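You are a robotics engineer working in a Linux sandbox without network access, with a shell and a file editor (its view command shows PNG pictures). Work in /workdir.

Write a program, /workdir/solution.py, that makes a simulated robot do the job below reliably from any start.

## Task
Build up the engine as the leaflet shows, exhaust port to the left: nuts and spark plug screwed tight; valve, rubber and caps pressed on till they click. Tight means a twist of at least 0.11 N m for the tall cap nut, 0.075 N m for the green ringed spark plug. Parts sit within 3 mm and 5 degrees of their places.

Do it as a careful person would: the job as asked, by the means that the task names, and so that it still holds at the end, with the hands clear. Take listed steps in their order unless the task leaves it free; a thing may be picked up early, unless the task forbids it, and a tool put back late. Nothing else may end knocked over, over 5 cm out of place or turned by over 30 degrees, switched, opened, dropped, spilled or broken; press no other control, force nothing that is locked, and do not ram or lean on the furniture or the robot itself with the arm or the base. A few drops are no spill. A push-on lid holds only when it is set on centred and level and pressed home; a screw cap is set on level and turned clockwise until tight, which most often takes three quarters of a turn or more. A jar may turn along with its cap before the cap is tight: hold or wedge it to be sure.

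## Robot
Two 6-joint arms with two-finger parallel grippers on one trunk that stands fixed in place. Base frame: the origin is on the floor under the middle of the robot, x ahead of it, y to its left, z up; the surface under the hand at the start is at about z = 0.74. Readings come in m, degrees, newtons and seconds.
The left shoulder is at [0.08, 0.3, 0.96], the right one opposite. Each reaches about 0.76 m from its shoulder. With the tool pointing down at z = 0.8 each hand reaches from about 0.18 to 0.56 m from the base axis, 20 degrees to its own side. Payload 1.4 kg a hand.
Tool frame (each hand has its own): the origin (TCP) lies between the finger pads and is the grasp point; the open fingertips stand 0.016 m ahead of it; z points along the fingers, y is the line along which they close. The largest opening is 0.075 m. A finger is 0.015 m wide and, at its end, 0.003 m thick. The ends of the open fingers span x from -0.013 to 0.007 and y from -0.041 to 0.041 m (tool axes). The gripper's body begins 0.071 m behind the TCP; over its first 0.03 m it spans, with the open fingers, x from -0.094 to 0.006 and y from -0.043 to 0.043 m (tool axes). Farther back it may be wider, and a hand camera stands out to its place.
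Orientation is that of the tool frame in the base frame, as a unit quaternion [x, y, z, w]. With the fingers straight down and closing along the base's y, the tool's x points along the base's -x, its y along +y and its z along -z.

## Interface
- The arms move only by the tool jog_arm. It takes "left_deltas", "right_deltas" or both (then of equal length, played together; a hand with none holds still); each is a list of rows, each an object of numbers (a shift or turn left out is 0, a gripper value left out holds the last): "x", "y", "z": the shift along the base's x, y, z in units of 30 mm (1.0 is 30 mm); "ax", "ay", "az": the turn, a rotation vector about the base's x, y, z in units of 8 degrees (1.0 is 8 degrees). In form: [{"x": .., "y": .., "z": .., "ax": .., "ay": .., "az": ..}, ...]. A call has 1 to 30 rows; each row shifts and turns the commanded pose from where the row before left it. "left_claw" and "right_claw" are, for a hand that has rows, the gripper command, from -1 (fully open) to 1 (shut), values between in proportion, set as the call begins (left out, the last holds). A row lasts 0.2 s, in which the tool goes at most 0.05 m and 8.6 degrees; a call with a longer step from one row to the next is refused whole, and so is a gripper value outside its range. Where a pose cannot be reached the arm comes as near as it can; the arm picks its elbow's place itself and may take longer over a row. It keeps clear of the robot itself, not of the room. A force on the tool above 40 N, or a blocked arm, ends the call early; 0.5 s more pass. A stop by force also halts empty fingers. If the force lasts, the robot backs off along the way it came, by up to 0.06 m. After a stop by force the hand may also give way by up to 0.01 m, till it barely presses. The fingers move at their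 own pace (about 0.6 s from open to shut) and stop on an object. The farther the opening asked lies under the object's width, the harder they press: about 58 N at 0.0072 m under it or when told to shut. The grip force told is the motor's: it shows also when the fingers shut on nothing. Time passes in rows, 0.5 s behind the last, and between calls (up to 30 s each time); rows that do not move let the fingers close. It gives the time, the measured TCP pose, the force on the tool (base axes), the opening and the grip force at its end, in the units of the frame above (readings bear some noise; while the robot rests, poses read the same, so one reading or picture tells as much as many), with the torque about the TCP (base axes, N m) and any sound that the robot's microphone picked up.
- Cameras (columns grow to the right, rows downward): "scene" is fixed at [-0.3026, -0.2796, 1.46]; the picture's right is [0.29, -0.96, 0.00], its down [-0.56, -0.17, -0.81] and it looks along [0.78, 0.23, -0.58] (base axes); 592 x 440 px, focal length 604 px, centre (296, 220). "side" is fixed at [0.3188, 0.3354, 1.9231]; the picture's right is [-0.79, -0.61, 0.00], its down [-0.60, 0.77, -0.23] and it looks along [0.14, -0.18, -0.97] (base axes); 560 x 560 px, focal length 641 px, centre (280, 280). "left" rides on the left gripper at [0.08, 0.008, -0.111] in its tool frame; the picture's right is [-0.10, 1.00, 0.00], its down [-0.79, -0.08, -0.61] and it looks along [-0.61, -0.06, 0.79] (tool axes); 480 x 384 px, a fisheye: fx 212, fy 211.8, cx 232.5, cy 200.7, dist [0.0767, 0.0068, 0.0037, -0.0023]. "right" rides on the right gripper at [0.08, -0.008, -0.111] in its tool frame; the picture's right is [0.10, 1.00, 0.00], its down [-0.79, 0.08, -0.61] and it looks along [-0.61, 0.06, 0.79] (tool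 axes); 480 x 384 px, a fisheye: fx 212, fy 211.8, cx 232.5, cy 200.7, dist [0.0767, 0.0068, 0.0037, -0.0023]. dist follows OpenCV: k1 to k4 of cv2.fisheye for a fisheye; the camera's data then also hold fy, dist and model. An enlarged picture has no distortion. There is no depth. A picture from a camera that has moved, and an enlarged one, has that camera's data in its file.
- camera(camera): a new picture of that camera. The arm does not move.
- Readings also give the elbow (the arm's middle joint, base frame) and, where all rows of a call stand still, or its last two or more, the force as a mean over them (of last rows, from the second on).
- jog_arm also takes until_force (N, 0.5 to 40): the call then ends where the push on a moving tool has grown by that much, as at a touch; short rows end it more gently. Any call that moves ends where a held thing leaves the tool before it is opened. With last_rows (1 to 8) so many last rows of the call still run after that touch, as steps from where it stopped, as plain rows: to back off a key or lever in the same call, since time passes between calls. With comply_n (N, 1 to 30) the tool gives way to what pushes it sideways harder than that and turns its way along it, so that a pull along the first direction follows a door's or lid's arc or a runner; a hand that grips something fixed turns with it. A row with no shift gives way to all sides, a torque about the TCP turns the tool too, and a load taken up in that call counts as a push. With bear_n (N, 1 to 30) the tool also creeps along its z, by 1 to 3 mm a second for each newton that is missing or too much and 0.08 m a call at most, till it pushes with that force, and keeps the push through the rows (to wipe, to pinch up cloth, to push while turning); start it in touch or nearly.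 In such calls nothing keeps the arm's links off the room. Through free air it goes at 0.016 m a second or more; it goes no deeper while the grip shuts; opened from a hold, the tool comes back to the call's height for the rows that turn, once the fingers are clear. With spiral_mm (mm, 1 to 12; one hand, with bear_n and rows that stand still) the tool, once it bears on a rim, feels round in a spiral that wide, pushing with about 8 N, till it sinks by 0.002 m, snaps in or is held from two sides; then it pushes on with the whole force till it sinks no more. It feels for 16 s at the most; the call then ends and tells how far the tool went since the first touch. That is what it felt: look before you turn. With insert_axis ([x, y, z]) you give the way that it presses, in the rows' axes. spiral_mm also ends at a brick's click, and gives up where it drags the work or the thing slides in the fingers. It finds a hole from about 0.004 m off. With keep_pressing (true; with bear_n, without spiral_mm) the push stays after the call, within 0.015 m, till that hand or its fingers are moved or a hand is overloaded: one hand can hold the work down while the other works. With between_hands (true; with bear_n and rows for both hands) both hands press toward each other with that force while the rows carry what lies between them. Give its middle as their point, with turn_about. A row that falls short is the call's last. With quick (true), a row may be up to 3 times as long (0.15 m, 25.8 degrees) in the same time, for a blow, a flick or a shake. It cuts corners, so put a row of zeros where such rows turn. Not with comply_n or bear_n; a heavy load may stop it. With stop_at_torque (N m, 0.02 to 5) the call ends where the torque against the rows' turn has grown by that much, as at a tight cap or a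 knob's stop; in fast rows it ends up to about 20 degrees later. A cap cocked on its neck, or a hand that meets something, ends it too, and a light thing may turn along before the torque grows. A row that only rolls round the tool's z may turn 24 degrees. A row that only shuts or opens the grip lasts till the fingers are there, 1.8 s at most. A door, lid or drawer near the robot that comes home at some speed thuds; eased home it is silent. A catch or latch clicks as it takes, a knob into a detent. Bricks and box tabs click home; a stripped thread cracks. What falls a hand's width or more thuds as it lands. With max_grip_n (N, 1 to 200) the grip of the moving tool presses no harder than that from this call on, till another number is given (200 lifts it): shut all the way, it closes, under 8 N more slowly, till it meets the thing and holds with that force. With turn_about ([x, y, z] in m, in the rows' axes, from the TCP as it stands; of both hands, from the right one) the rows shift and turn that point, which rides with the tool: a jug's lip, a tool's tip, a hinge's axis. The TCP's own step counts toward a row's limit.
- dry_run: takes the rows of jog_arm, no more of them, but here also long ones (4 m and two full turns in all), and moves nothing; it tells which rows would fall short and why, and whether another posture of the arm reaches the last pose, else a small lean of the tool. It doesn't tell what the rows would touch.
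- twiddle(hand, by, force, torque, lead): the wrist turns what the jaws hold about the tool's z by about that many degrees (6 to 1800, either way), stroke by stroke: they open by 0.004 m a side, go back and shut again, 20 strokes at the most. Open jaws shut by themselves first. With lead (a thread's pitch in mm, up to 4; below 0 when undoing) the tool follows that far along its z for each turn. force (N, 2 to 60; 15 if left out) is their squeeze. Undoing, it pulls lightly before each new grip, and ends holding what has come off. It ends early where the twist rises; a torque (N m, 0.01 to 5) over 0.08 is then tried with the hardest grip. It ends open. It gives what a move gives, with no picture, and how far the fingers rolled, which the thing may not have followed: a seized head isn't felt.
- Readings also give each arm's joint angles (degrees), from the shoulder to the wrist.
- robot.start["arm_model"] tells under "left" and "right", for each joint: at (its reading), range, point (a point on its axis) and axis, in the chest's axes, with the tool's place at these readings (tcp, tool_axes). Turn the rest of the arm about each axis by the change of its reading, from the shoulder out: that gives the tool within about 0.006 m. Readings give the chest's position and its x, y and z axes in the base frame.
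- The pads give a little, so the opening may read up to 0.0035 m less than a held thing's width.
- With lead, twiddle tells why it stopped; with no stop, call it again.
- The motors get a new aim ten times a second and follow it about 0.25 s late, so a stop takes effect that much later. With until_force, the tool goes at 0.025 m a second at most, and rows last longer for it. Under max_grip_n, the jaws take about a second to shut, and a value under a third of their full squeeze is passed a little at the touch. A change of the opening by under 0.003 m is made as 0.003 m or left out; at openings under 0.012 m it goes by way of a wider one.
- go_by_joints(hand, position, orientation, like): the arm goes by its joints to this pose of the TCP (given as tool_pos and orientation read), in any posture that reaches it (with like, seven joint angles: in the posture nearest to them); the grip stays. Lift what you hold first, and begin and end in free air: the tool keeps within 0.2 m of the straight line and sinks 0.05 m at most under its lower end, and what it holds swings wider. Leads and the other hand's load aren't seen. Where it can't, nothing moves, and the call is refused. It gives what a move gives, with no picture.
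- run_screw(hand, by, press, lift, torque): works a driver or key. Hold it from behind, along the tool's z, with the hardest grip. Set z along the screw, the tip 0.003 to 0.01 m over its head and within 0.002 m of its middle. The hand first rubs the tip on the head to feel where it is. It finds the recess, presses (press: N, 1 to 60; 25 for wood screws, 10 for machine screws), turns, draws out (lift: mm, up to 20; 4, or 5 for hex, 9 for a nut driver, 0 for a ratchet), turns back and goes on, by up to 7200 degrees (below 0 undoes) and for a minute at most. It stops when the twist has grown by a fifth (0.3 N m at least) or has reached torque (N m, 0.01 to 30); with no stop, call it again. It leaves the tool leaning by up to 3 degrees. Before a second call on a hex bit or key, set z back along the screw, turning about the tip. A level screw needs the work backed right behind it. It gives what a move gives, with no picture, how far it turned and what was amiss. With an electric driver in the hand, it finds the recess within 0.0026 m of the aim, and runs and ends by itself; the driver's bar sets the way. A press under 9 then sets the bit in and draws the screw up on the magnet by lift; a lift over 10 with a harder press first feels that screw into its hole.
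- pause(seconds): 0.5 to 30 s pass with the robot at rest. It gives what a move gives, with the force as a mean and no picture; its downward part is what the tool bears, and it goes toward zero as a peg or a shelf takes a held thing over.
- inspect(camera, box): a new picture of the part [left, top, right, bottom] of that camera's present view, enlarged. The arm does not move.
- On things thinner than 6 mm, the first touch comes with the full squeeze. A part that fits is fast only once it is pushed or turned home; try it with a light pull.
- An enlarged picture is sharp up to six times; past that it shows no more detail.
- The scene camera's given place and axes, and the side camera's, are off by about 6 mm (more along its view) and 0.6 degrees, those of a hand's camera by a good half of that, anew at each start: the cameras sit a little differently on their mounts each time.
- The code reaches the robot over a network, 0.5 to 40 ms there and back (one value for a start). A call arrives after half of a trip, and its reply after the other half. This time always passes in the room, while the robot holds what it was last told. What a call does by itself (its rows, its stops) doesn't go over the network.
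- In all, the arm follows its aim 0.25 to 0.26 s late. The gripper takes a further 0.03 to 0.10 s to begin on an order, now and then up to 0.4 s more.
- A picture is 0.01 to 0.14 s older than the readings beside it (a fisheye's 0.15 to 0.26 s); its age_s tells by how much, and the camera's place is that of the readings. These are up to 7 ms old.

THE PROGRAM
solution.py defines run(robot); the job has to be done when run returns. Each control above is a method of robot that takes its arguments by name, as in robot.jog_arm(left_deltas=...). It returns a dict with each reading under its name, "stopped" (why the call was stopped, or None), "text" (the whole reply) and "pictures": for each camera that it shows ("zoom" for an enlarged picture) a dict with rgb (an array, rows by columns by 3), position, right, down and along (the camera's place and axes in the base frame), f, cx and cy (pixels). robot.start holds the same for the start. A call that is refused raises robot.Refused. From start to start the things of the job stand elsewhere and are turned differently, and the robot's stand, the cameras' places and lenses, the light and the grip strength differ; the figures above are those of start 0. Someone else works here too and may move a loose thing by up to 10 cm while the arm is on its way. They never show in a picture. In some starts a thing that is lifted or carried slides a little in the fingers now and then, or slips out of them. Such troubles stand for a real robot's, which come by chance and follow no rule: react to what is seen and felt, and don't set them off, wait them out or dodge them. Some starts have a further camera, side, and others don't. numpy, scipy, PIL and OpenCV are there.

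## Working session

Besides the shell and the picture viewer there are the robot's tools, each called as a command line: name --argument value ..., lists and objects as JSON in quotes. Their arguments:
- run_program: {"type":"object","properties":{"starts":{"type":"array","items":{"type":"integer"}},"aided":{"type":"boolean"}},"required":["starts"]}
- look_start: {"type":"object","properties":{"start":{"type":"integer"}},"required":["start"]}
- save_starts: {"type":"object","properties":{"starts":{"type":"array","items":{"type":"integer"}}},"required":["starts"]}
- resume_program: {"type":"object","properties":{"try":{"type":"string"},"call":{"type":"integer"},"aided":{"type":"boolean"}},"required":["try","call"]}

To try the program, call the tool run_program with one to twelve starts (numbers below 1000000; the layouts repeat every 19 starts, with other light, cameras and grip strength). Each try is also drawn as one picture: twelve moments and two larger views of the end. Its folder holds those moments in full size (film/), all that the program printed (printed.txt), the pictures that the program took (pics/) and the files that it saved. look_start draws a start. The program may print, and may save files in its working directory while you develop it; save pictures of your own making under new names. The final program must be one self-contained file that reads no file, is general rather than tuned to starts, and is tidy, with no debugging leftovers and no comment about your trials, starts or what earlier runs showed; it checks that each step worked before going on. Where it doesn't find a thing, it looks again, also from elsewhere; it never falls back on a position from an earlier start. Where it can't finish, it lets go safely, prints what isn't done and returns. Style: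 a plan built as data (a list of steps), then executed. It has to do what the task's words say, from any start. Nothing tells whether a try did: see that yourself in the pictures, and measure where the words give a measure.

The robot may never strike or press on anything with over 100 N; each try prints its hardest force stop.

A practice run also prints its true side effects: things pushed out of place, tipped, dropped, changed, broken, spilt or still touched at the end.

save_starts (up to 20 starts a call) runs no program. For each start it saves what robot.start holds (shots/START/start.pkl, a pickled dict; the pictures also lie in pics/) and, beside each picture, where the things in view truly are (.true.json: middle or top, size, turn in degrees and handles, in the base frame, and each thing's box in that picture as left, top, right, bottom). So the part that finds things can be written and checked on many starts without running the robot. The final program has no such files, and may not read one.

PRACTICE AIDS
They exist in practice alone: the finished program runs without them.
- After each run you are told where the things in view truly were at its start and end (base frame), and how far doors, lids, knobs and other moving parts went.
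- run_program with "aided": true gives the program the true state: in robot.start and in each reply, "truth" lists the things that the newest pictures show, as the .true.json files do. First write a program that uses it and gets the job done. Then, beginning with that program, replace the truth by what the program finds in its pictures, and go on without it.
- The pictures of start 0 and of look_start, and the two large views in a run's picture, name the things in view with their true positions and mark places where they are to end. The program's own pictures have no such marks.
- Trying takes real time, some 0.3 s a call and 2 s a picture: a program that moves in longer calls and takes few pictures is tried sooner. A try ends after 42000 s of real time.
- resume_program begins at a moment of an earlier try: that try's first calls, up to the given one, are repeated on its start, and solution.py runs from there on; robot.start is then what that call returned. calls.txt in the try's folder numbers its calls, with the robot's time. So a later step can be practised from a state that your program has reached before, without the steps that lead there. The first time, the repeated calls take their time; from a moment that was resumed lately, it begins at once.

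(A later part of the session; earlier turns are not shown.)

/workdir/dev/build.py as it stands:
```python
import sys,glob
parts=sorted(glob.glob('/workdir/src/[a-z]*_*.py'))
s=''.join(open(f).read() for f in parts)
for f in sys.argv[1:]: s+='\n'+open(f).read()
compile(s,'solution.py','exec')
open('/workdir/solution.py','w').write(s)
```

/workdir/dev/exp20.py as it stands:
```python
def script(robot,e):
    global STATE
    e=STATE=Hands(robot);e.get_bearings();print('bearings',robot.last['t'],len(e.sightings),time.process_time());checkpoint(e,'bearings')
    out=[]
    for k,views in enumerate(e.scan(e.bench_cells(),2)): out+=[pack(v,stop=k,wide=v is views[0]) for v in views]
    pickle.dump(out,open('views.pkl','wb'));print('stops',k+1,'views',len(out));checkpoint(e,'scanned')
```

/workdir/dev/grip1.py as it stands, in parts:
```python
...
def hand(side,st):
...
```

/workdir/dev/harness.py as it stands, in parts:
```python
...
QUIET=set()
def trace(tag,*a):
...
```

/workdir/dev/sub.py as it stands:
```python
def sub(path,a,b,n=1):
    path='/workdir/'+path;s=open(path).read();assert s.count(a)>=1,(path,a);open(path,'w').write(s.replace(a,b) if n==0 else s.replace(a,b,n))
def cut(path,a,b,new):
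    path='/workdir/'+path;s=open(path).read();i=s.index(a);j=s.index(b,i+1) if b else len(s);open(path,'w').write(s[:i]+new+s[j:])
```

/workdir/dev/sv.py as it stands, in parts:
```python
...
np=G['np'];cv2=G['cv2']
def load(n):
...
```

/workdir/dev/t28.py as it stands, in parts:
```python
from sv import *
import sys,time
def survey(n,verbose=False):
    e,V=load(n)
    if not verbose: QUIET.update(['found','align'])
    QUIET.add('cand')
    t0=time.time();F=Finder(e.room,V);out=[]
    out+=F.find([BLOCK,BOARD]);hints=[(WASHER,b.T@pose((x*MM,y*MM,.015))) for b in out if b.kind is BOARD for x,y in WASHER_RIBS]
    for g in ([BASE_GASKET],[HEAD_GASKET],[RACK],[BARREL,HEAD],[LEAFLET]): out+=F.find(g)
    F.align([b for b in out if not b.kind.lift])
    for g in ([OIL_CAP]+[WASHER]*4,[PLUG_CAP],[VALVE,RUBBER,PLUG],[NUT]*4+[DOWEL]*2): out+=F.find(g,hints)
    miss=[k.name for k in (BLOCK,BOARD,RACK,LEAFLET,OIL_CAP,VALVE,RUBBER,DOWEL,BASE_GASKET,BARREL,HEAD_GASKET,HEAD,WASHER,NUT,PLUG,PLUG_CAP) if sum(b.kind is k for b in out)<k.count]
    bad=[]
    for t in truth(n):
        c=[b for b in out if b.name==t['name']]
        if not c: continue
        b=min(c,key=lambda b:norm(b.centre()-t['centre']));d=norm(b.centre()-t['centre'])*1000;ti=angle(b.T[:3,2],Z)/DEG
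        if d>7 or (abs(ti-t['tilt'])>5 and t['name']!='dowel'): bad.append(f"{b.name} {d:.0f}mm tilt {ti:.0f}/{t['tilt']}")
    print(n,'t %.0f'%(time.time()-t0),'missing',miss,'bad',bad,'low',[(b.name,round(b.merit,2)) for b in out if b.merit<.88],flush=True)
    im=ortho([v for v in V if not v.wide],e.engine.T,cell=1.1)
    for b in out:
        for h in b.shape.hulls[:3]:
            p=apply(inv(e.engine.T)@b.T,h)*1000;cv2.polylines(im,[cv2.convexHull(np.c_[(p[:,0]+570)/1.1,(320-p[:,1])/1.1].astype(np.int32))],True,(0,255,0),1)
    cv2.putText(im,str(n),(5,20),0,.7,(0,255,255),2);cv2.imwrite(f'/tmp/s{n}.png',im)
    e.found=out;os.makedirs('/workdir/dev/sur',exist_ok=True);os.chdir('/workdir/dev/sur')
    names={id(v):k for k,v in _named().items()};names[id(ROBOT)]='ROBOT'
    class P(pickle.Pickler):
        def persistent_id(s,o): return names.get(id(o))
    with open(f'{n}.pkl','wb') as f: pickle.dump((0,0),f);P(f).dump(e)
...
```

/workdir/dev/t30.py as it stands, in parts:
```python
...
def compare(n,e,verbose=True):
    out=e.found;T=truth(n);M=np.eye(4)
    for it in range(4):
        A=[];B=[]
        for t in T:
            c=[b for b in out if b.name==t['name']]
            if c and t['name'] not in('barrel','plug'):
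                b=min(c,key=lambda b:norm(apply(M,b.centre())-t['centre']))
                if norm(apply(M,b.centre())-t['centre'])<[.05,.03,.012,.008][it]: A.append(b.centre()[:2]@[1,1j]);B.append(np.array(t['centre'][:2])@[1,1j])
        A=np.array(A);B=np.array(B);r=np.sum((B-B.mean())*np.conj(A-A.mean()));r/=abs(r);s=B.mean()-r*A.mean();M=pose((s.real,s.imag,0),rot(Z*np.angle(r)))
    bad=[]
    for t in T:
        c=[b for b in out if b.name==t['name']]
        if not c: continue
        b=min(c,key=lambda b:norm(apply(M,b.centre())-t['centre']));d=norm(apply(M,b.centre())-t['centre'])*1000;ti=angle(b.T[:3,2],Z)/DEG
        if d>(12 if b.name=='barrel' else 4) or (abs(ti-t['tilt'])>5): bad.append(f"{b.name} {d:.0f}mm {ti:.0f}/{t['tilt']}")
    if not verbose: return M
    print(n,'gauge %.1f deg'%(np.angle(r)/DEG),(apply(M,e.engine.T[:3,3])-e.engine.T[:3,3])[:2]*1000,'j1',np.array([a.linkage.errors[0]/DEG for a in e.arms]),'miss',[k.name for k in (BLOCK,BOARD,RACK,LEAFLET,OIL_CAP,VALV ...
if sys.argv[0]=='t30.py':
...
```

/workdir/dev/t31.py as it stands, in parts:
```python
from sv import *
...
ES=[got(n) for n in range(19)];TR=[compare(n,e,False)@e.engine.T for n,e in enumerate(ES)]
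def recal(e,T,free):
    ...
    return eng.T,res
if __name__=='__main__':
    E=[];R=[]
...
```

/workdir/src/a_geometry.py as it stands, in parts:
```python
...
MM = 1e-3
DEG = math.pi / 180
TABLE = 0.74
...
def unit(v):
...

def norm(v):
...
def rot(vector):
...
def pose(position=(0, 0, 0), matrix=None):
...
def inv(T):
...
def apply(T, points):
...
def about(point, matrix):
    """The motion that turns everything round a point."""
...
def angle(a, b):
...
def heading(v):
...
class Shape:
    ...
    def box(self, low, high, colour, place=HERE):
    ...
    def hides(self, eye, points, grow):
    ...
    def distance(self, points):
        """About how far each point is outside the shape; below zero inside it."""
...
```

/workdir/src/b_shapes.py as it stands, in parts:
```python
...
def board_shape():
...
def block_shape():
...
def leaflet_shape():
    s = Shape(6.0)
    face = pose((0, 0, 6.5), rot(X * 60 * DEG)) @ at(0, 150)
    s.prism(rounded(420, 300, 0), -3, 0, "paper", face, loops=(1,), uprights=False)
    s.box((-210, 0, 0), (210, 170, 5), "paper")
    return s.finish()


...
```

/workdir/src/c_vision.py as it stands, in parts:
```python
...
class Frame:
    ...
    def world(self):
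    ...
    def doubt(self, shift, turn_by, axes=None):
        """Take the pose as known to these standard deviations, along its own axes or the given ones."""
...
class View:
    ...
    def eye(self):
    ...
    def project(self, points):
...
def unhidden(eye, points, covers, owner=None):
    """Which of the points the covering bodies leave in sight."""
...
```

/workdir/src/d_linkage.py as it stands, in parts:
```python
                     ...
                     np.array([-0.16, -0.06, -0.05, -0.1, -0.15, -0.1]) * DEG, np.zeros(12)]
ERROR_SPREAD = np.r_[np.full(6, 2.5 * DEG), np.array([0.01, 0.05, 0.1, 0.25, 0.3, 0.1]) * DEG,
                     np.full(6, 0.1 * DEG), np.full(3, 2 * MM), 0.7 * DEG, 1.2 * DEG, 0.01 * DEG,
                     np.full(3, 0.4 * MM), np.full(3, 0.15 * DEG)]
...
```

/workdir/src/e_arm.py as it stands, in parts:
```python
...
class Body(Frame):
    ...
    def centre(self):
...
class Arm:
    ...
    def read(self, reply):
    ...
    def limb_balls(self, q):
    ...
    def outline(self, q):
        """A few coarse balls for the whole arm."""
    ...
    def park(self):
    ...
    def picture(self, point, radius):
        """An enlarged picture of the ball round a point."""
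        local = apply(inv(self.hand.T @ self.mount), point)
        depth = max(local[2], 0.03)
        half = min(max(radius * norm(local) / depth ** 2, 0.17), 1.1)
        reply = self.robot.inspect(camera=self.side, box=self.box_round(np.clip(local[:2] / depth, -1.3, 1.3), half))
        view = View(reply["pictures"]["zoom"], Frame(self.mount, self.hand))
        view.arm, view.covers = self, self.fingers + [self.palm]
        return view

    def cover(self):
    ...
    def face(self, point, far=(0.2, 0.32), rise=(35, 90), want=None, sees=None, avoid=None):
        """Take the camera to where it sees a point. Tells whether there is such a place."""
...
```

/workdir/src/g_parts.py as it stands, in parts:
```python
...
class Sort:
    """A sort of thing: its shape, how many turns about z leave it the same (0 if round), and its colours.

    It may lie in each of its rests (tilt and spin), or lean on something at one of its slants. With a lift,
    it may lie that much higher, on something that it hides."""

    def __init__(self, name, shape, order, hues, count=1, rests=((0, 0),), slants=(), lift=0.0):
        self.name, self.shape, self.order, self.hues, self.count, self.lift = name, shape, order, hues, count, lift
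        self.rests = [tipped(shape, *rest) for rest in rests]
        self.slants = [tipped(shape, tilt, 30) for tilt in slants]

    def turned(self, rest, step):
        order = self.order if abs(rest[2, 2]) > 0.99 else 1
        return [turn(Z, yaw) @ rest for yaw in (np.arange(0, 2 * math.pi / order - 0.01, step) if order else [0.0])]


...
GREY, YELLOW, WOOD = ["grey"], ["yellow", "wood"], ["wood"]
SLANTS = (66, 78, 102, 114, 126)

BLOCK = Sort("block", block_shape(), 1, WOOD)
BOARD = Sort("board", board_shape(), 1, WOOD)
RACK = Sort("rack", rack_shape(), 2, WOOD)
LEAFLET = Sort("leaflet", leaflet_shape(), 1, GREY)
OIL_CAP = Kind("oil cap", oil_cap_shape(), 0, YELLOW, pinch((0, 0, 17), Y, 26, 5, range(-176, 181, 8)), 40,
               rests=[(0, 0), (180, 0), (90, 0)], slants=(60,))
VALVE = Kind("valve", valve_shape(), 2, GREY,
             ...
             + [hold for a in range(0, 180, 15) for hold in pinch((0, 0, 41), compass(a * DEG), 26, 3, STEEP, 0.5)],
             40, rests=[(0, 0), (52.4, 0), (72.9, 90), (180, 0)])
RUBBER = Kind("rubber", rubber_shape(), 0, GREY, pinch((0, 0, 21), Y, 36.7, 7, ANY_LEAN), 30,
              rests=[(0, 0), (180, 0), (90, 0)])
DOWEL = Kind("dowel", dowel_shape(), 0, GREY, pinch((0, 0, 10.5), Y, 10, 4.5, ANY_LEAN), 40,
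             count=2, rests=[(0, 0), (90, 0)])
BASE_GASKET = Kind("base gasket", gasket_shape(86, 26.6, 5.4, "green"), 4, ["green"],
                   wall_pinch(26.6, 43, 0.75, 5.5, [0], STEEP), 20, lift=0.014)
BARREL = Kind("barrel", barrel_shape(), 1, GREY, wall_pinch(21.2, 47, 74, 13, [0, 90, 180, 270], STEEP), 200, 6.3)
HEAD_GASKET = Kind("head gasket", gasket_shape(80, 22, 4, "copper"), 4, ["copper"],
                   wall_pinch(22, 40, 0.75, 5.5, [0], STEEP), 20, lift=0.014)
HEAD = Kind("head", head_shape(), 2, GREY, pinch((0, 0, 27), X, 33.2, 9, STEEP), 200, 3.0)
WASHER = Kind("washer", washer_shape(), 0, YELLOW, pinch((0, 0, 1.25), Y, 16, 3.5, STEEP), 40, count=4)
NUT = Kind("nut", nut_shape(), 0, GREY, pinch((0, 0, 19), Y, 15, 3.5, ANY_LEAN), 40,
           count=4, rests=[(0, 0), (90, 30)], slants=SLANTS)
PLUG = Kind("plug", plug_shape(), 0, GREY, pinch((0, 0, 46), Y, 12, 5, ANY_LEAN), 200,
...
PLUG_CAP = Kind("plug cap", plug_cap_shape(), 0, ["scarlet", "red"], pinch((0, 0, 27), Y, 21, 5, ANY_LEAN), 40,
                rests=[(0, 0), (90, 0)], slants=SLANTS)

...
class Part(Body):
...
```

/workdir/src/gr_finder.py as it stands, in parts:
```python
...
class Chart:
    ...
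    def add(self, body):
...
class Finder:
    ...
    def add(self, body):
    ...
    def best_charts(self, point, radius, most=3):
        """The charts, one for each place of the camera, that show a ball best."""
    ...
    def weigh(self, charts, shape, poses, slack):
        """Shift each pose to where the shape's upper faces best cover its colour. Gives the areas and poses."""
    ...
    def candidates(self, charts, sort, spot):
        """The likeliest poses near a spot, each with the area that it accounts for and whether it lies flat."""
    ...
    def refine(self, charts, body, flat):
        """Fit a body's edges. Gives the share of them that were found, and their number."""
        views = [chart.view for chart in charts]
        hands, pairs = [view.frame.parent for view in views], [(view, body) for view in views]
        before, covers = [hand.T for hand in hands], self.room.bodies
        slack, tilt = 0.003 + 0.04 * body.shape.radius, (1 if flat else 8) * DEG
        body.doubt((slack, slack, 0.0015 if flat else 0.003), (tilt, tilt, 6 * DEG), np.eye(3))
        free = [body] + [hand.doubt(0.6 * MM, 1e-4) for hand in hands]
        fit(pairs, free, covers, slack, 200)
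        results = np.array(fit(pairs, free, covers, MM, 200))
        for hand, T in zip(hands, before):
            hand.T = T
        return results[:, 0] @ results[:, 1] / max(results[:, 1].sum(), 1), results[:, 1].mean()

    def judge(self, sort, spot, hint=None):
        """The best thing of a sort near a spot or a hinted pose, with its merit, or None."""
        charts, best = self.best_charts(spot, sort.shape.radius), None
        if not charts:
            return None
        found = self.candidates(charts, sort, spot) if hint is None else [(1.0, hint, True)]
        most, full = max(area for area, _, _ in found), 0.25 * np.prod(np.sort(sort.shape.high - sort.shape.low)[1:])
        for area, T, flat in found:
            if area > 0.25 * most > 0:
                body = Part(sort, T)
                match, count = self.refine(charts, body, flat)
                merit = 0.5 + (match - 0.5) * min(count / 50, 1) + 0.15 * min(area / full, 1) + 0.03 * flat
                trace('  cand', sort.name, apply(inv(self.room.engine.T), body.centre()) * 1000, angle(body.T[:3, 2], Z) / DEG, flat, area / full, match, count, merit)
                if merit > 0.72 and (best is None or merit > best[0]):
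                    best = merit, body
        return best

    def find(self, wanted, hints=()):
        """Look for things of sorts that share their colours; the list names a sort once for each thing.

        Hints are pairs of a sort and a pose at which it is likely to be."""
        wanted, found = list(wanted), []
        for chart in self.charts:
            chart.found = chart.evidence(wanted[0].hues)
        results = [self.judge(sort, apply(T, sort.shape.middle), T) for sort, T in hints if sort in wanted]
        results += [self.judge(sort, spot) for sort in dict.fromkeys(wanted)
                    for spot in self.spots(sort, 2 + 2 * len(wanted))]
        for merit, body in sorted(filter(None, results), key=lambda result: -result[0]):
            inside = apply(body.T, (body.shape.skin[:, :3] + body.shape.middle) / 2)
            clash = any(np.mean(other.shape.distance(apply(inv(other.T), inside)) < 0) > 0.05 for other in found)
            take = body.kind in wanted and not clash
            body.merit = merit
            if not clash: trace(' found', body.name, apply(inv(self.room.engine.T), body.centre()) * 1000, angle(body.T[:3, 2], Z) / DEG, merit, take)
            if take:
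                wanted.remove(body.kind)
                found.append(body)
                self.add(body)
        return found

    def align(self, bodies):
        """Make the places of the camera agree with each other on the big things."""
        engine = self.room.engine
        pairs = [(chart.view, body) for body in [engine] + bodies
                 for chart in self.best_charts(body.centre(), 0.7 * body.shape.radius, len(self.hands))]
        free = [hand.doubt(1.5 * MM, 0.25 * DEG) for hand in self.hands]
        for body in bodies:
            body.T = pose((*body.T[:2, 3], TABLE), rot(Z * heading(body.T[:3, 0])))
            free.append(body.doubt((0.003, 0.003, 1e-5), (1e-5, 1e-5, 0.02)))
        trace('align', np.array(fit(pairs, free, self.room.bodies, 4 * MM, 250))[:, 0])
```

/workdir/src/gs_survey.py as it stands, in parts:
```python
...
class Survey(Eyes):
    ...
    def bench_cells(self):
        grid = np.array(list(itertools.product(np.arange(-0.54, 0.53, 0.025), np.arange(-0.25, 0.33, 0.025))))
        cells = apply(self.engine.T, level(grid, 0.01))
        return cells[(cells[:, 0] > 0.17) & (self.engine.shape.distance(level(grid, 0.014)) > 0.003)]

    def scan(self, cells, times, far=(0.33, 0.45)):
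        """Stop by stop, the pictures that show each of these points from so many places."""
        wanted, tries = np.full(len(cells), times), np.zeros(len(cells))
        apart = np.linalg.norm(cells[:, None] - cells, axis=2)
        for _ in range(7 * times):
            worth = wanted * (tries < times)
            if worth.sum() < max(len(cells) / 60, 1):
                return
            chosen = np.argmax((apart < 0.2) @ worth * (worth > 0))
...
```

```bash
cd /workdir/dev; cat > t32.py <<'E'
exec(open('t31.py').read().split("if __name__")[0])
for off,base in (([2.5]*6,[2,2,2]),([.7,1,1,2.5,1.6,2.5],[5,4,2]),([.5,1,1,2.5,1.6,2.5],[8,8,3])):
    ERROR_SPREAD[:6]=np.array(off)*DEG;ERROR_SPREAD[18:21]=np.array(base)*MM
    for free in (True,False):
        D=[];R=[];E=[]
        for e,T in zip(ES,TR):
            T2,r=recal(e,T,free);D.append(G6(T,T2)[[0,1,5]]);R.append(r);E+=[a.linkage.errors.copy() for a in e.arms]
        E=np.array(E);print(off,base,free,'engine sd',np.std(D,0),'res',np.vstack(R).std(0)*np.repeat([1000,1/DEG],3),'off',E[:,:6].std(0)/DEG,'base',E[:,18:21].std(0)*1000)
print(np.c_[E[::2,18:21]*1000,E[1::2,18:21]*1000,E[::2,0]/DEG,E[1::2,0]/DEG])
E
python3 t32.py
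```

```text
[2.5, 2.5, 2.5, 2.5, 2.5, 2.5] [2, 2, 2] True engine sd [7.33 9.65 1.23] res [0.73 0.48 0.36 0.07 0.08 0.07] off [1.4  0.49 0.69 2.24 1.43 2.21] base [0.17 1.18 0.95]
[2.5, 2.5, 2.5, 2.5, 2.5, 2.5] [2, 2, 2] False engine sd [0. 0. 0.] res [0.79 0.53 0.39 0.08 0.09 0.07] off [0.7  0.91 0.97 2.41 1.41 2.25] base [5.15 2.33 1.17]
[0.7, 1, 1, 2.5, 1.6, 2.5] [5, 4, 2] True engine sd [7.07 4.43 0.43] res [0.73 0.47 0.36 0.07 0.08 0.07] off [0.56 0.34 0.38 2.24 1.41 2.24] base [4.52 1.86 1.06]
[0.7, 1, 1, 2.5, 1.6, 2.5] [5, 4, 2] False engine sd [0. 0. 0.] res [0.74 0.48 0.36 0.07 0.08 0.07] off [0.48 0.36 0.35 2.26 1.4  2.23] base [8.46 3.1  1.  ]
[0.5, 1, 1, 2.5, 1.6, 2.5] [8, 8, 3] True engine sd [7.13 3.96 0.31] res [0.72 0.46 0.35 0.07 0.08 0.07] off [0.31 0.34 0.34 2.26 1.41 2.25] base [6.44 2.18 1.85]
[0.5, 1, 1, 2.5, 1.6, 2.5] [8, 8, 3] False engine sd [0. 0. 0.] res [0.73 0.46 0.36 0.07 0.08 0.07] off [0.41 0.34 0.32 2.26 1.4  2.26] base [9.27 3.65 1.8 ]
[[ -1.57   1.55   0.84  -0.88   4.48   0.38   0.04   0.03]
 [ -2.24  -0.03   2.08   4.4    5.3    0.77  -0.59   0.26]
 [  1.25  -4.67  -0.38  13.72   3.44   0.05  -0.35   0.46]
 [-14.73   2.31  -0.52  13.53  -1.64  -0.07   0.37  -0.6 ]
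 [ 10.94  -6.81  -0.8    1.47   1.94   0.5    0.55  -0.38]
 [-10.79  -3.91   0.21  10.53   0.7    0.78   0.06  -1.15]
 [ -6.56   2.78  -1.    -0.37   6.69  -0.98   0.15   0.19]
 [  8.01  -4.81   1.08  -5.18  -2.55  -1.86   0.24   0.91]
 [  0.18   5.12   0.08 -11.81   2.37   1.53   0.71   0.35]
 [ -3.73  -0.03   1.71   5.28  -2.4    1.82  -0.07  -0.18]
 [ 19.48   3.88   1.58  -2.95  -0.85   1.1    0.4   -0.31]
 [  4.68   7.68   2.02  10.94   0.29   0.46   0.53   0.1 ]
 [  7.15  -1.5   -0.87  12.53  -2.44  -1.07  -0.3   -0.14]
 [  0.87   2.7    0.59   3.46  -1.     0.48  -0.    -0.14]
 [  5.26   1.39  -0.16  -1.15  -0.38   0.4   -0.03  -0.01]
 [  9.22   2.13   2.06  -5.08   0.05   0.78   0.06  -0.2 ]
 [ 14.37  -3.58  -0.6   27.5   -4.92  -2.44  -0.4   -0.09]
 [ -1.48  -2.9    0.3  -13.66  -3.44   0.8   -0.28  -0.77]
 [ -9.87  -5.25   9.08  -6.21  -6.81   3.08   0.18   0.21]]
```

```bash
cd /workdir/dev; python3 - <<'E'
from sub import *
sub('src/d_linkage.py','''ERROR_SPREAD = np.r_[np.full(6, 2.5 * DEG), np.array([0.01, 0.05, 0.1, 0.25, 0.3, 0.1]) * DEG,
                     np.full(6, 0.1 * DEG), np.full(3, 2 * MM), 0.7 * DEG, 1.2 * DEG, 0.01 * DEG,''','''ERROR_SPREAD = np.r_[np.array([0.5, 0.6, 0.6, 2.5, 1.8, 2.5, 0.01, 0.05, 0.1, 0.25, 0.3, 0.1]) * DEG,
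                     np.full(6, 0.1 * DEG), 8 * MM, 4 * MM, 2 * MM, 0.7 * DEG, 1.2 * DEG, 0.01 * DEG,''')
sub('src/b_shapes.py','''    s.box((-210, 0, 0), (210, 170, 5), "paper")''','''    s.solid([(x, y, z) for x in (-210, 210) for y, z in ((3, 0), (185, 0), (185, 10), (130, 220))], "paper")''')
P='src/g_parts.py'
sub(P,'''    It may lie in each of its rests (tilt and spin), or lean on something at one of its slants. With a lift,
    it may lie that much higher, on something that it hides."""

    def __init__(self, name, shape, order, hues, count=1, rests=((0, 0),), slants=(), lift=0.0):
''','''    It may lie in each of its rests (tilt and spin), or lean on something at one of its slants. With a lift,
    it may lie that much higher, on something that it hides. After each of its twin turns it looks much the same."""

    def __init__(self, name, shape, order, hues, count=1, rests=((0, 0),), slants=(), lift=0.0, twins=()):
''')
sub(P,'''        self.slants = [tipped''','''        self.twins = [about(shape.middle * Z, rot(np.array(twin) * DEG)) for twin in twins]
        self.slants = [tipped''')
sub(P,'SLANTS = (66, 78, 102, 114, 126)\n','SLANTS = (66, 78, 102, 114, 126)\nQUARTERS, FLIP = [90 * Z, 180 * Z, 270 * Z], [180 * X]\n')
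sub(P,'block_shape(), 1, WOOD)','block_shape(), 1, WOOD, twins=QUARTERS)')
sub(P,'board_shape(), 1, WOOD)','board_shape(), 1, WOOD, twins=[180 * Z])')
sub(P,'slants=(60,))','slants=(60,), twins=FLIP)')
sub(P,'(72.9, 90), (180, 0)])','(72.9, 90), (180, 0)], twins=[90 * Z])')
sub(P,'''rests=[(0, 0), (180, 0), (90, 0)])
DOWEL''','''rests=[(0, 0), (180, 0), (90, 0)], twins=FLIP)
DOWEL''')
sub(P,'STEEP), 200, 6.3)','STEEP), 200, 6.3,\n              twins=QUARTERS)')
sub(P,'STEEP), 200, 3.0)','STEEP), 200, 3.0, twins=[90 * Z])')
sub(P,'(90, 30)], slants=SLANTS)','(90, 30)], slants=SLANTS, twins=FLIP)')
sub(P,'(90, 0)], slants=SLANTS)','(90, 0)], slants=SLANTS, twins=FLIP)')
F='src/gr_finder.py'
sub(F,'''        body.doubt((slack, slack, 0.0015 if flat else 0.003), (tilt, tilt, 6 * DEG), np.eye(3))
        free = [body] + [hand.doubt(0.6 * MM, 1e-4) for hand in hands]''','''        body.doubt((slack, slack, 0.0003 if flat else 0.004), (tilt, tilt, 6 * DEG), np.eye(3))
        free = [body] + [hand.doubt(0.6 * MM, 1e-4) for hand in hands]''')
sub(F,"(1 if flat else 8) * DEG","(0.7 if flat else 8) * DEG")
cut(F,'    def judge(','    def find(','''    def clashes(self, body, others):
        inside = apply(body.T, (body.shape.skin[:, :3] + body.shape.middle) / 2)
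        return any(np.mean(other.shape.distance(apply(inv(other.world()), inside)) < 0) > 0.05 for other in others)

    def judge(self, sort, spot, hint=None):
        """The best thing of a sort near a spot or at a hinted pose, or None."""
        charts, shape = self.best_charts(spot, sort.shape.radius), sort.shape
        if not charts:
            return None
        full = 0.35 * np.prod(np.sort(shape.high - shape.low)[1:])

        def tried(T, flat):
            body = Part(sort, T)
            match, count = self.refine(charts, body, flat)
            area = self.weigh(charts, shape, [body.T], 1e-6)[0][0] / full
            body.flat, body.merit = flat, 0.5 + (match - 0.5) * min(count / 50, 1) + 0.2 * np.clip(area, 0, 1.5) + 0.03 * flat
            body.support = (match - 0.4) * count ** 0.5 + 3 * area + 0.3 * flat
            trace('  cand', sort.name, apply(inv(self.room.engine.T), body.centre()) * 1000, angle(body.T[:3, 2], Z) / DEG, flat, area, match, count, body.merit, body.support)
            return body

        found = self.candidates(charts, sort, spot) if hint is None else [(1.0, hint, True)]
        most = max(area for area, _, _ in found)
        bodies = [tried(T, flat) for area, T, flat in found if area > 0.25 * most > 0]
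        solid = [body for body in self.room.bodies if body.name != "block"]
        bodies = [body for body in bodies if body.merit > 0.74 and not self.clashes(body, solid)]
        if bodies:
            best = max(bodies, key=lambda body: body.merit)
            twins = [best.T @ twin for twin in sort.twins]
            twins = [T for T in twins if not best.flat or any(abs(T[2, 2] - rest[2, 2]) < 0.1 for rest in sort.rests)]
            return max([best] + [tried(T, best.flat) for T in twins], key=lambda body: body.support)
        return None

''')
cut(F,'        for merit, body in sorted(','    def align','''        for body in sorted(filter(None, results), key=lambda body: -body.merit):
            if not self.clashes(body, found):
                trace(' found', body.name, apply(inv(self.room.engine.T), body.centre()) * 1000, angle(body.T[:3, 2], Z) / DEG, body.merit, body.kind in wanted)
            if body.kind in wanted and not self.clashes(body, found):
                wanted.remove(body.kind)
                found.append(body)
                self.add(body)
        return found

''')
sub('dev/t28.py',"    for g in ([BASE_GASKET],[HEAD_GASKET],[RACK],[BARREL,HEAD],[LEAFLET]): out+=F.find(g)\n","""    for g in ([BASE_GASKET],[HEAD_GASKET]): out+=F.find(g)
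    hints+=[(RACK,pose((*b.T[:2,3],TABLE),rot(Z*(heading(b.T[:3,0])+k*math.pi/2)))@pose((.06,0,0))) for b in out if b.kind.lift for k in range(4)]
    for g in ([RACK],[BARREL,HEAD],[LEAFLET]): out+=F.find(g,hints)
""")
cut('dev/t28.py','    miss=','    im=ortho',"    e.found=out;compare(n,e);print('   t %.0f'%(time.time()-t0),flush=True) if verbose else 0\n")
sub('dev/t28.py',"import sys,time\n","import sys,time\nexec(open('t30.py').read())\n")
sub('dev/t28.py',"    QUIET.add('cand')","    if not os.environ.get('CAND'): QUIET.add('cand')")
sub('dev/t30.py',"'gauge %.1f deg'%(np.angle(r)/DEG),(apply(M,e.engine.T[:3,3])-e.engine.T[:3,3])[:2]*1000,'j1',np.array([a.linkage.errors[0]/DEG for a in e.arms]),","")
E
cat > all28.sh <<'E'
(python3 t28.py 0 2 4 6 8 10 12 14 16 18 > /tmp/o1 2>&1 & python3 t28.py 1 3 5 7 9 11 13 15 17 > /tmp/o2 2>&1; wait); cat /tmp/o1 /tmp/o2 | sort -n | cut -c1-250
E
time sh all28.sh
```

```text
0 miss [] ['head gasket 16mm 0/0', 'nut 2mm 53/127'] low [('rack', 0.77)]
1 miss ['rack'] ['head gasket 16mm 0/0', 'head 4mm 0/0', 'nut 79mm 90/0'] low [('board', 0.88), ('base gasket', 0.82), ('washer', 0.84), ('nut', 0.78)]
2 miss ['rack', 'plug'] ['head gasket 16mm 1/0', 'barrel 21mm 0/0', 'nut 2mm 71/115', 'nut 193mm 90/90'] low [('head gasket', 0.82)]
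3 miss ['rack'] ['base gasket 15mm 1/0', 'head gasket 16mm 0/0'] low [('plug', 0.79)]
4 miss ['rack'] ['base gasket 16mm 0/0', 'head gasket 16mm 1/0', 'nut 59mm 0/90'] low [('leaflet', 0.87), ('nut', 0.86), ('nut', 0.79)]
5 miss [] ['nut 130mm 90/90'] low [('nut', 0.77)]
6 miss ['rack'] ['base gasket 15mm 0/0', 'head gasket 15mm 0/0', 'barrel 16mm 0/0'] low [('nut', 0.84)]
7 miss ['leaflet'] ['base gasket 4mm 0/0', 'head gasket 5mm 0/0', 'barrel 235mm 0/0', 'head 5mm 0/0', 'dowel 89mm 0/0', 'washer 5mm 0/0', 'nut 4mm 89/90', 'nut 73mm 90/90', 'plug 10mm 89/90'] low [('barrel', 0.81), ('oil cap', 0.87), ('washer', 0.85)
8 miss [] ['barrel 13mm 0/0', 'plug 2mm 92/98'] low [('oil cap', 0.86)]
9 miss [] ['nut 1mm 66/115'] low []
10 miss [] [] low []
11 miss ['rack'] ['base gasket 15mm 1/0', 'head gasket 16mm 1/0', 'plug 13mm 2/0'] low []
12 miss [] ['barrel 13mm 0/0', 'head 4mm 0/0', 'nut 2mm 69/75'] low []
13 miss ['rack'] ['head gasket 15mm 0/0', 'nut 1mm 69/112'] low []
14 miss [] ['barrel 16mm 0/0', 'nut 2mm 103/75'] low [('rack', 0.88), ('washer', 0.84)]
15 miss [] ['head gasket 5mm 0/0'] low []
16 miss ['plug'] ['dowel 210mm 89/0'] low [('washer', 0.83)]
17 miss ['rack'] ['base gasket 16mm 0/0', 'head gasket 16mm 0/0'] low []
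18 miss ['board', 'dowel', 'washer', 'nut'] ['dowel 324mm 0/0', 'nut 141mm 89/90', 'nut 195mm 89/90'] low [('base gasket', 0.78), ('rack', 0.82), ('head', 0.83), ('nut', 0.76)]
real	6m28.535s
user	11m38.039s
sys	0m1.834s
```

```bash
cd /workdir/dev; CAND=1 python3 -m cProfile -o /tmp/prof t28.py 3 > /tmp/o1 2>&1; grep -i "gasket\|rack\|align" /tmp/o1 | cut -c1-150 | head -40; python3 -c "
import pstats;pstats.Stats('/tmp/prof').sort_stats('cumtime').print_stats(28)" | tail -32 | cut -c1-130; cat > t33.py <<'E'
from sv import *
for n in (3,1,7,18,2):
    e,V=load(n);print(n,[(v.arm.side[0],(apply(inv(e.engine.T),v.eye())*1000).round().astype(int).tolist(),sum(w.frame.parent is v.frame.parent for w in V)) for v in V if v.wide])
E
python3 t33.py
```

```text
   ncalls  tottime  percall  cumtime  percall filename:lineno(function)
    393/1    0.005    0.000    1.230    1.230 {built-in method builtins.exec}
        1    0.000    0.000    1.230    1.230 t28.py:1(<module>)
    471/1    0.003    0.000    0.756    0.756 <frozen importlib._bootstrap>:1349(_find_and_load)
    470/1    0.002    0.000    0.756    0.756 <frozen importlib._bootstrap>:1304(_find_and_load_unlocked)
    450/1    0.002    0.000    0.756    0.756 <frozen importlib._bootstrap>:911(_load_unlocked)
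    365/1    0.001    0.000    0.756    0.756 <frozen importlib._bootstrap_external>:1017(exec_module)
   1108/3    0.002    0.000    0.756    0.252 <frozen importlib._bootstrap>:480(_call_with_frames_removed)
        1    0.000    0.000    0.755    0.755 /workdir/dev/sv.py:1(<module>)
        1    0.001    0.001    0.749    0.749 /workdir/dev/off.py:5(boot)
        1    0.000    0.000    0.524    0.524 /workdir/src/a_geometry.py:1(<module>)
        1    0.000    0.000    0.473    0.473 t28.py:4(survey)
        1    0.001    0.001    0.473    0.473 /workdir/dev/sv.py:6(load)
   453/44    0.001    0.000    0.404    0.009 {built-in method builtins.__import__}
   339/87    0.001    0.000    0.319    0.004 <frozen importlib._bootstrap>:1398(_handle_fromlist)
    64/26    0.000    0.000    0.300    0.012 <frozen importlib._bootstrap_external>:1323(exec_module)
    64/26    0.011    0.000    0.299    0.012 {built-in method _imp.exec_dynamic}
       38    0.001    0.000    0.232    0.006 <string>:1(unpack)
        1    0.001    0.001    0.174    0.174 /workdir/src/g_parts.py:1(<module>)
        2    0.054    0.027    0.169    0.085 /workdir/src/gr_finder.py:17(bench_tint)
       38    0.159    0.004    0.159    0.004 {imdecode}


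3 [('l', [-244, -314, 352], 8), ('r', [362, -75, 295], 6), ('r', [98, -17, 354], 7), ('l', [-256, -332, 354], 7), ('r', [395, -129, 349], 4), ('r', [79, -17, 355], 6)]
1 [('l', [-325, -236, 292], 5), ('r', [332, -140, 322], 6), ('l', [-209, -84, 323], 7), ('r', [214, -178, 323], 7), ('r', [167, -194, 358], 5), ('l', [-379, -38, 293], 5), ('r', [61, -64, 354], 5), ('r', [344, -37, 353], 4), ('l', [-389, -295, 325], 4), ('r', [289, -268, 347], 4), ('l', [-389, -37, 292], 2), ('r', [405, -13, 353], 5)]
7 [('l', [-149, -204, 318], 5), ('r', [388, -83, 294], 5), ('r', [83, -35, 351], 7), ('l', [79, -336, 322], 4), ('r', [344, -148, 348], 6), ('l', [-131, -46, 320], 7), ('r', [175, 186, 353], 7)]
18 [('l', [-258, -266, 295], 6), ('r', [327, -113, 289], 5), ('l', [-204, -61, 323], 6), ('r', [320, -312, 292], 6), ('l', [-93, -87, 323], 5), ('r', [362, -11, 355], 7), ('l', [-330, -280, 292], 3), ('l', [-407, -87, 356], 4), ('r', [415, -86, 353], 5), ('r', [390, -218, 376], 5), ('l', [-55, -59, 321], 4), ('l', [-375, -42, 296], 4), ('l', [-309, -260, 367], 4), ('r', [398, -5, 353], 3)]
2 [('l', [-399, -207, 292], 4), ('r', [325, -163, 353], 8), ('r', [97, 10, 357], 7), ('r', [320, -176, 363], 8), ('l', [-411, -334, 295], 4), ('l', [-473, -69, 354], 6), ('r', [243, -27, 354], 6), ('r', [355, -222, 366], 4), ('l', [-487, -70, 350], 3), ('r', [336, -35, 356], 4), ('l', [-389, -350, 293], 2), ('r', [113, 43, 354], 3), ('r', [361, -15, 357], 3), ('r', [414, -196, 373], 2)]
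```

```bash
cd /workdir/dev; python3 - <<'E'
from sub import *
cut('src/gs_survey.py','    def scan(',None,'''    def scan(self, cells, times, earlier, far=(0.33, 0.45)):
        """Stop by stop, the pictures that show each of these points from so many sides.

        The camera shuns the places in the list of earlier ones, and adds its own to it."""
        wanted, tries, sides = np.full(len(cells), times), np.zeros(len(cells)), []
        apart = np.linalg.norm(cells[:, None] - cells, axis=2)

        def want(eyes):
            return sum(6 * np.exp(-np.sum((eyes - eye) ** 2, 1) / 0.12 ** 2) for eye in earlier)

        for _ in range(6 * times):
            worth = wanted * (tries < times)
            if worth.sum() < max(len(cells) / 30, 1):
                return
            chosen = np.argmax((apart < 0.2) @ worth * (worth > 0))
            target = cells[chosen]
            tries[apart[chosen] < 0.09] += 1
            arm = min(self.arms, key=lambda one: norm(one.linkage.foot - target))
            arm.other.park()
            covers = self.covers(arm) + [self.room.trunk]
            if not arm.face(target, far, (45, 90), want, lambda eye: unhidden(eye, target[None], covers)[0]):
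                continue
            views = [arm.picture(target, 0.3)]
            earlier.append(views[0].eye())
            way = earlier[-1] - cells
            local = apply(inv(views[0].frame.world()), cells)
            todo = (wanted > 0) & (np.linalg.norm(way, axis=1) < 0.55) & (unit(way)[:, 2] > 0.6)
            todo &= np.all(np.abs(local[:, :2]) < local[:, 2:] * [1.3, 1.0], axis=1)
            for side in sides:
                todo &= np.sum(side * unit(way), 1) < math.cos(15 * DEG)
            todo[todo] = unhidden(earlier[-1], cells[todo], covers + views[0].covers)
            sides.append(np.zeros_like(cells))
            while todo.any() and len(views) < 9:
                gain = (apart < 0.1) @ (todo * 1.0) * todo
                if gain.max() < 6 and len(views) > 1:
                    break
                views.append(arm.picture(cells[todo & (apart[gain.argmax()] < 0.1)].mean(0), 0.11))
                shown = todo & views[-1].inside(views[-1].project(cells), 25)
                wanted[shown] -= 1
                sides[-1][shown] = unit(way[shown])
                todo[shown], todo[gain.argmax()] = False, False
            yield views
''')
sub('src/gs_survey.py','(cells[:, 0] > 0.17)','(cells[:, 0] > 0.18)')
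sub('src/e_arm.py','''        view.arm, view.covers = self, self.fingers + [self.palm]
''','''        view.arm, view.covers = self, self.fingers + [self.palm]
        view.limbs = np.vstack([self.limb_balls(self.q)[:11], self.other.outline(self.other.q)])
''')
sub('dev/exp20.py','e.bench_cells(),2)','e.bench_cells(),2,[])')
E
python3 build.py harness.py exp20.py; du -sh /workdir/runs; df -h /workdir | tail -1
```

```text
1.5G	/workdir/runs
/dev/vda        252G  3.1G   79G   4% /
```

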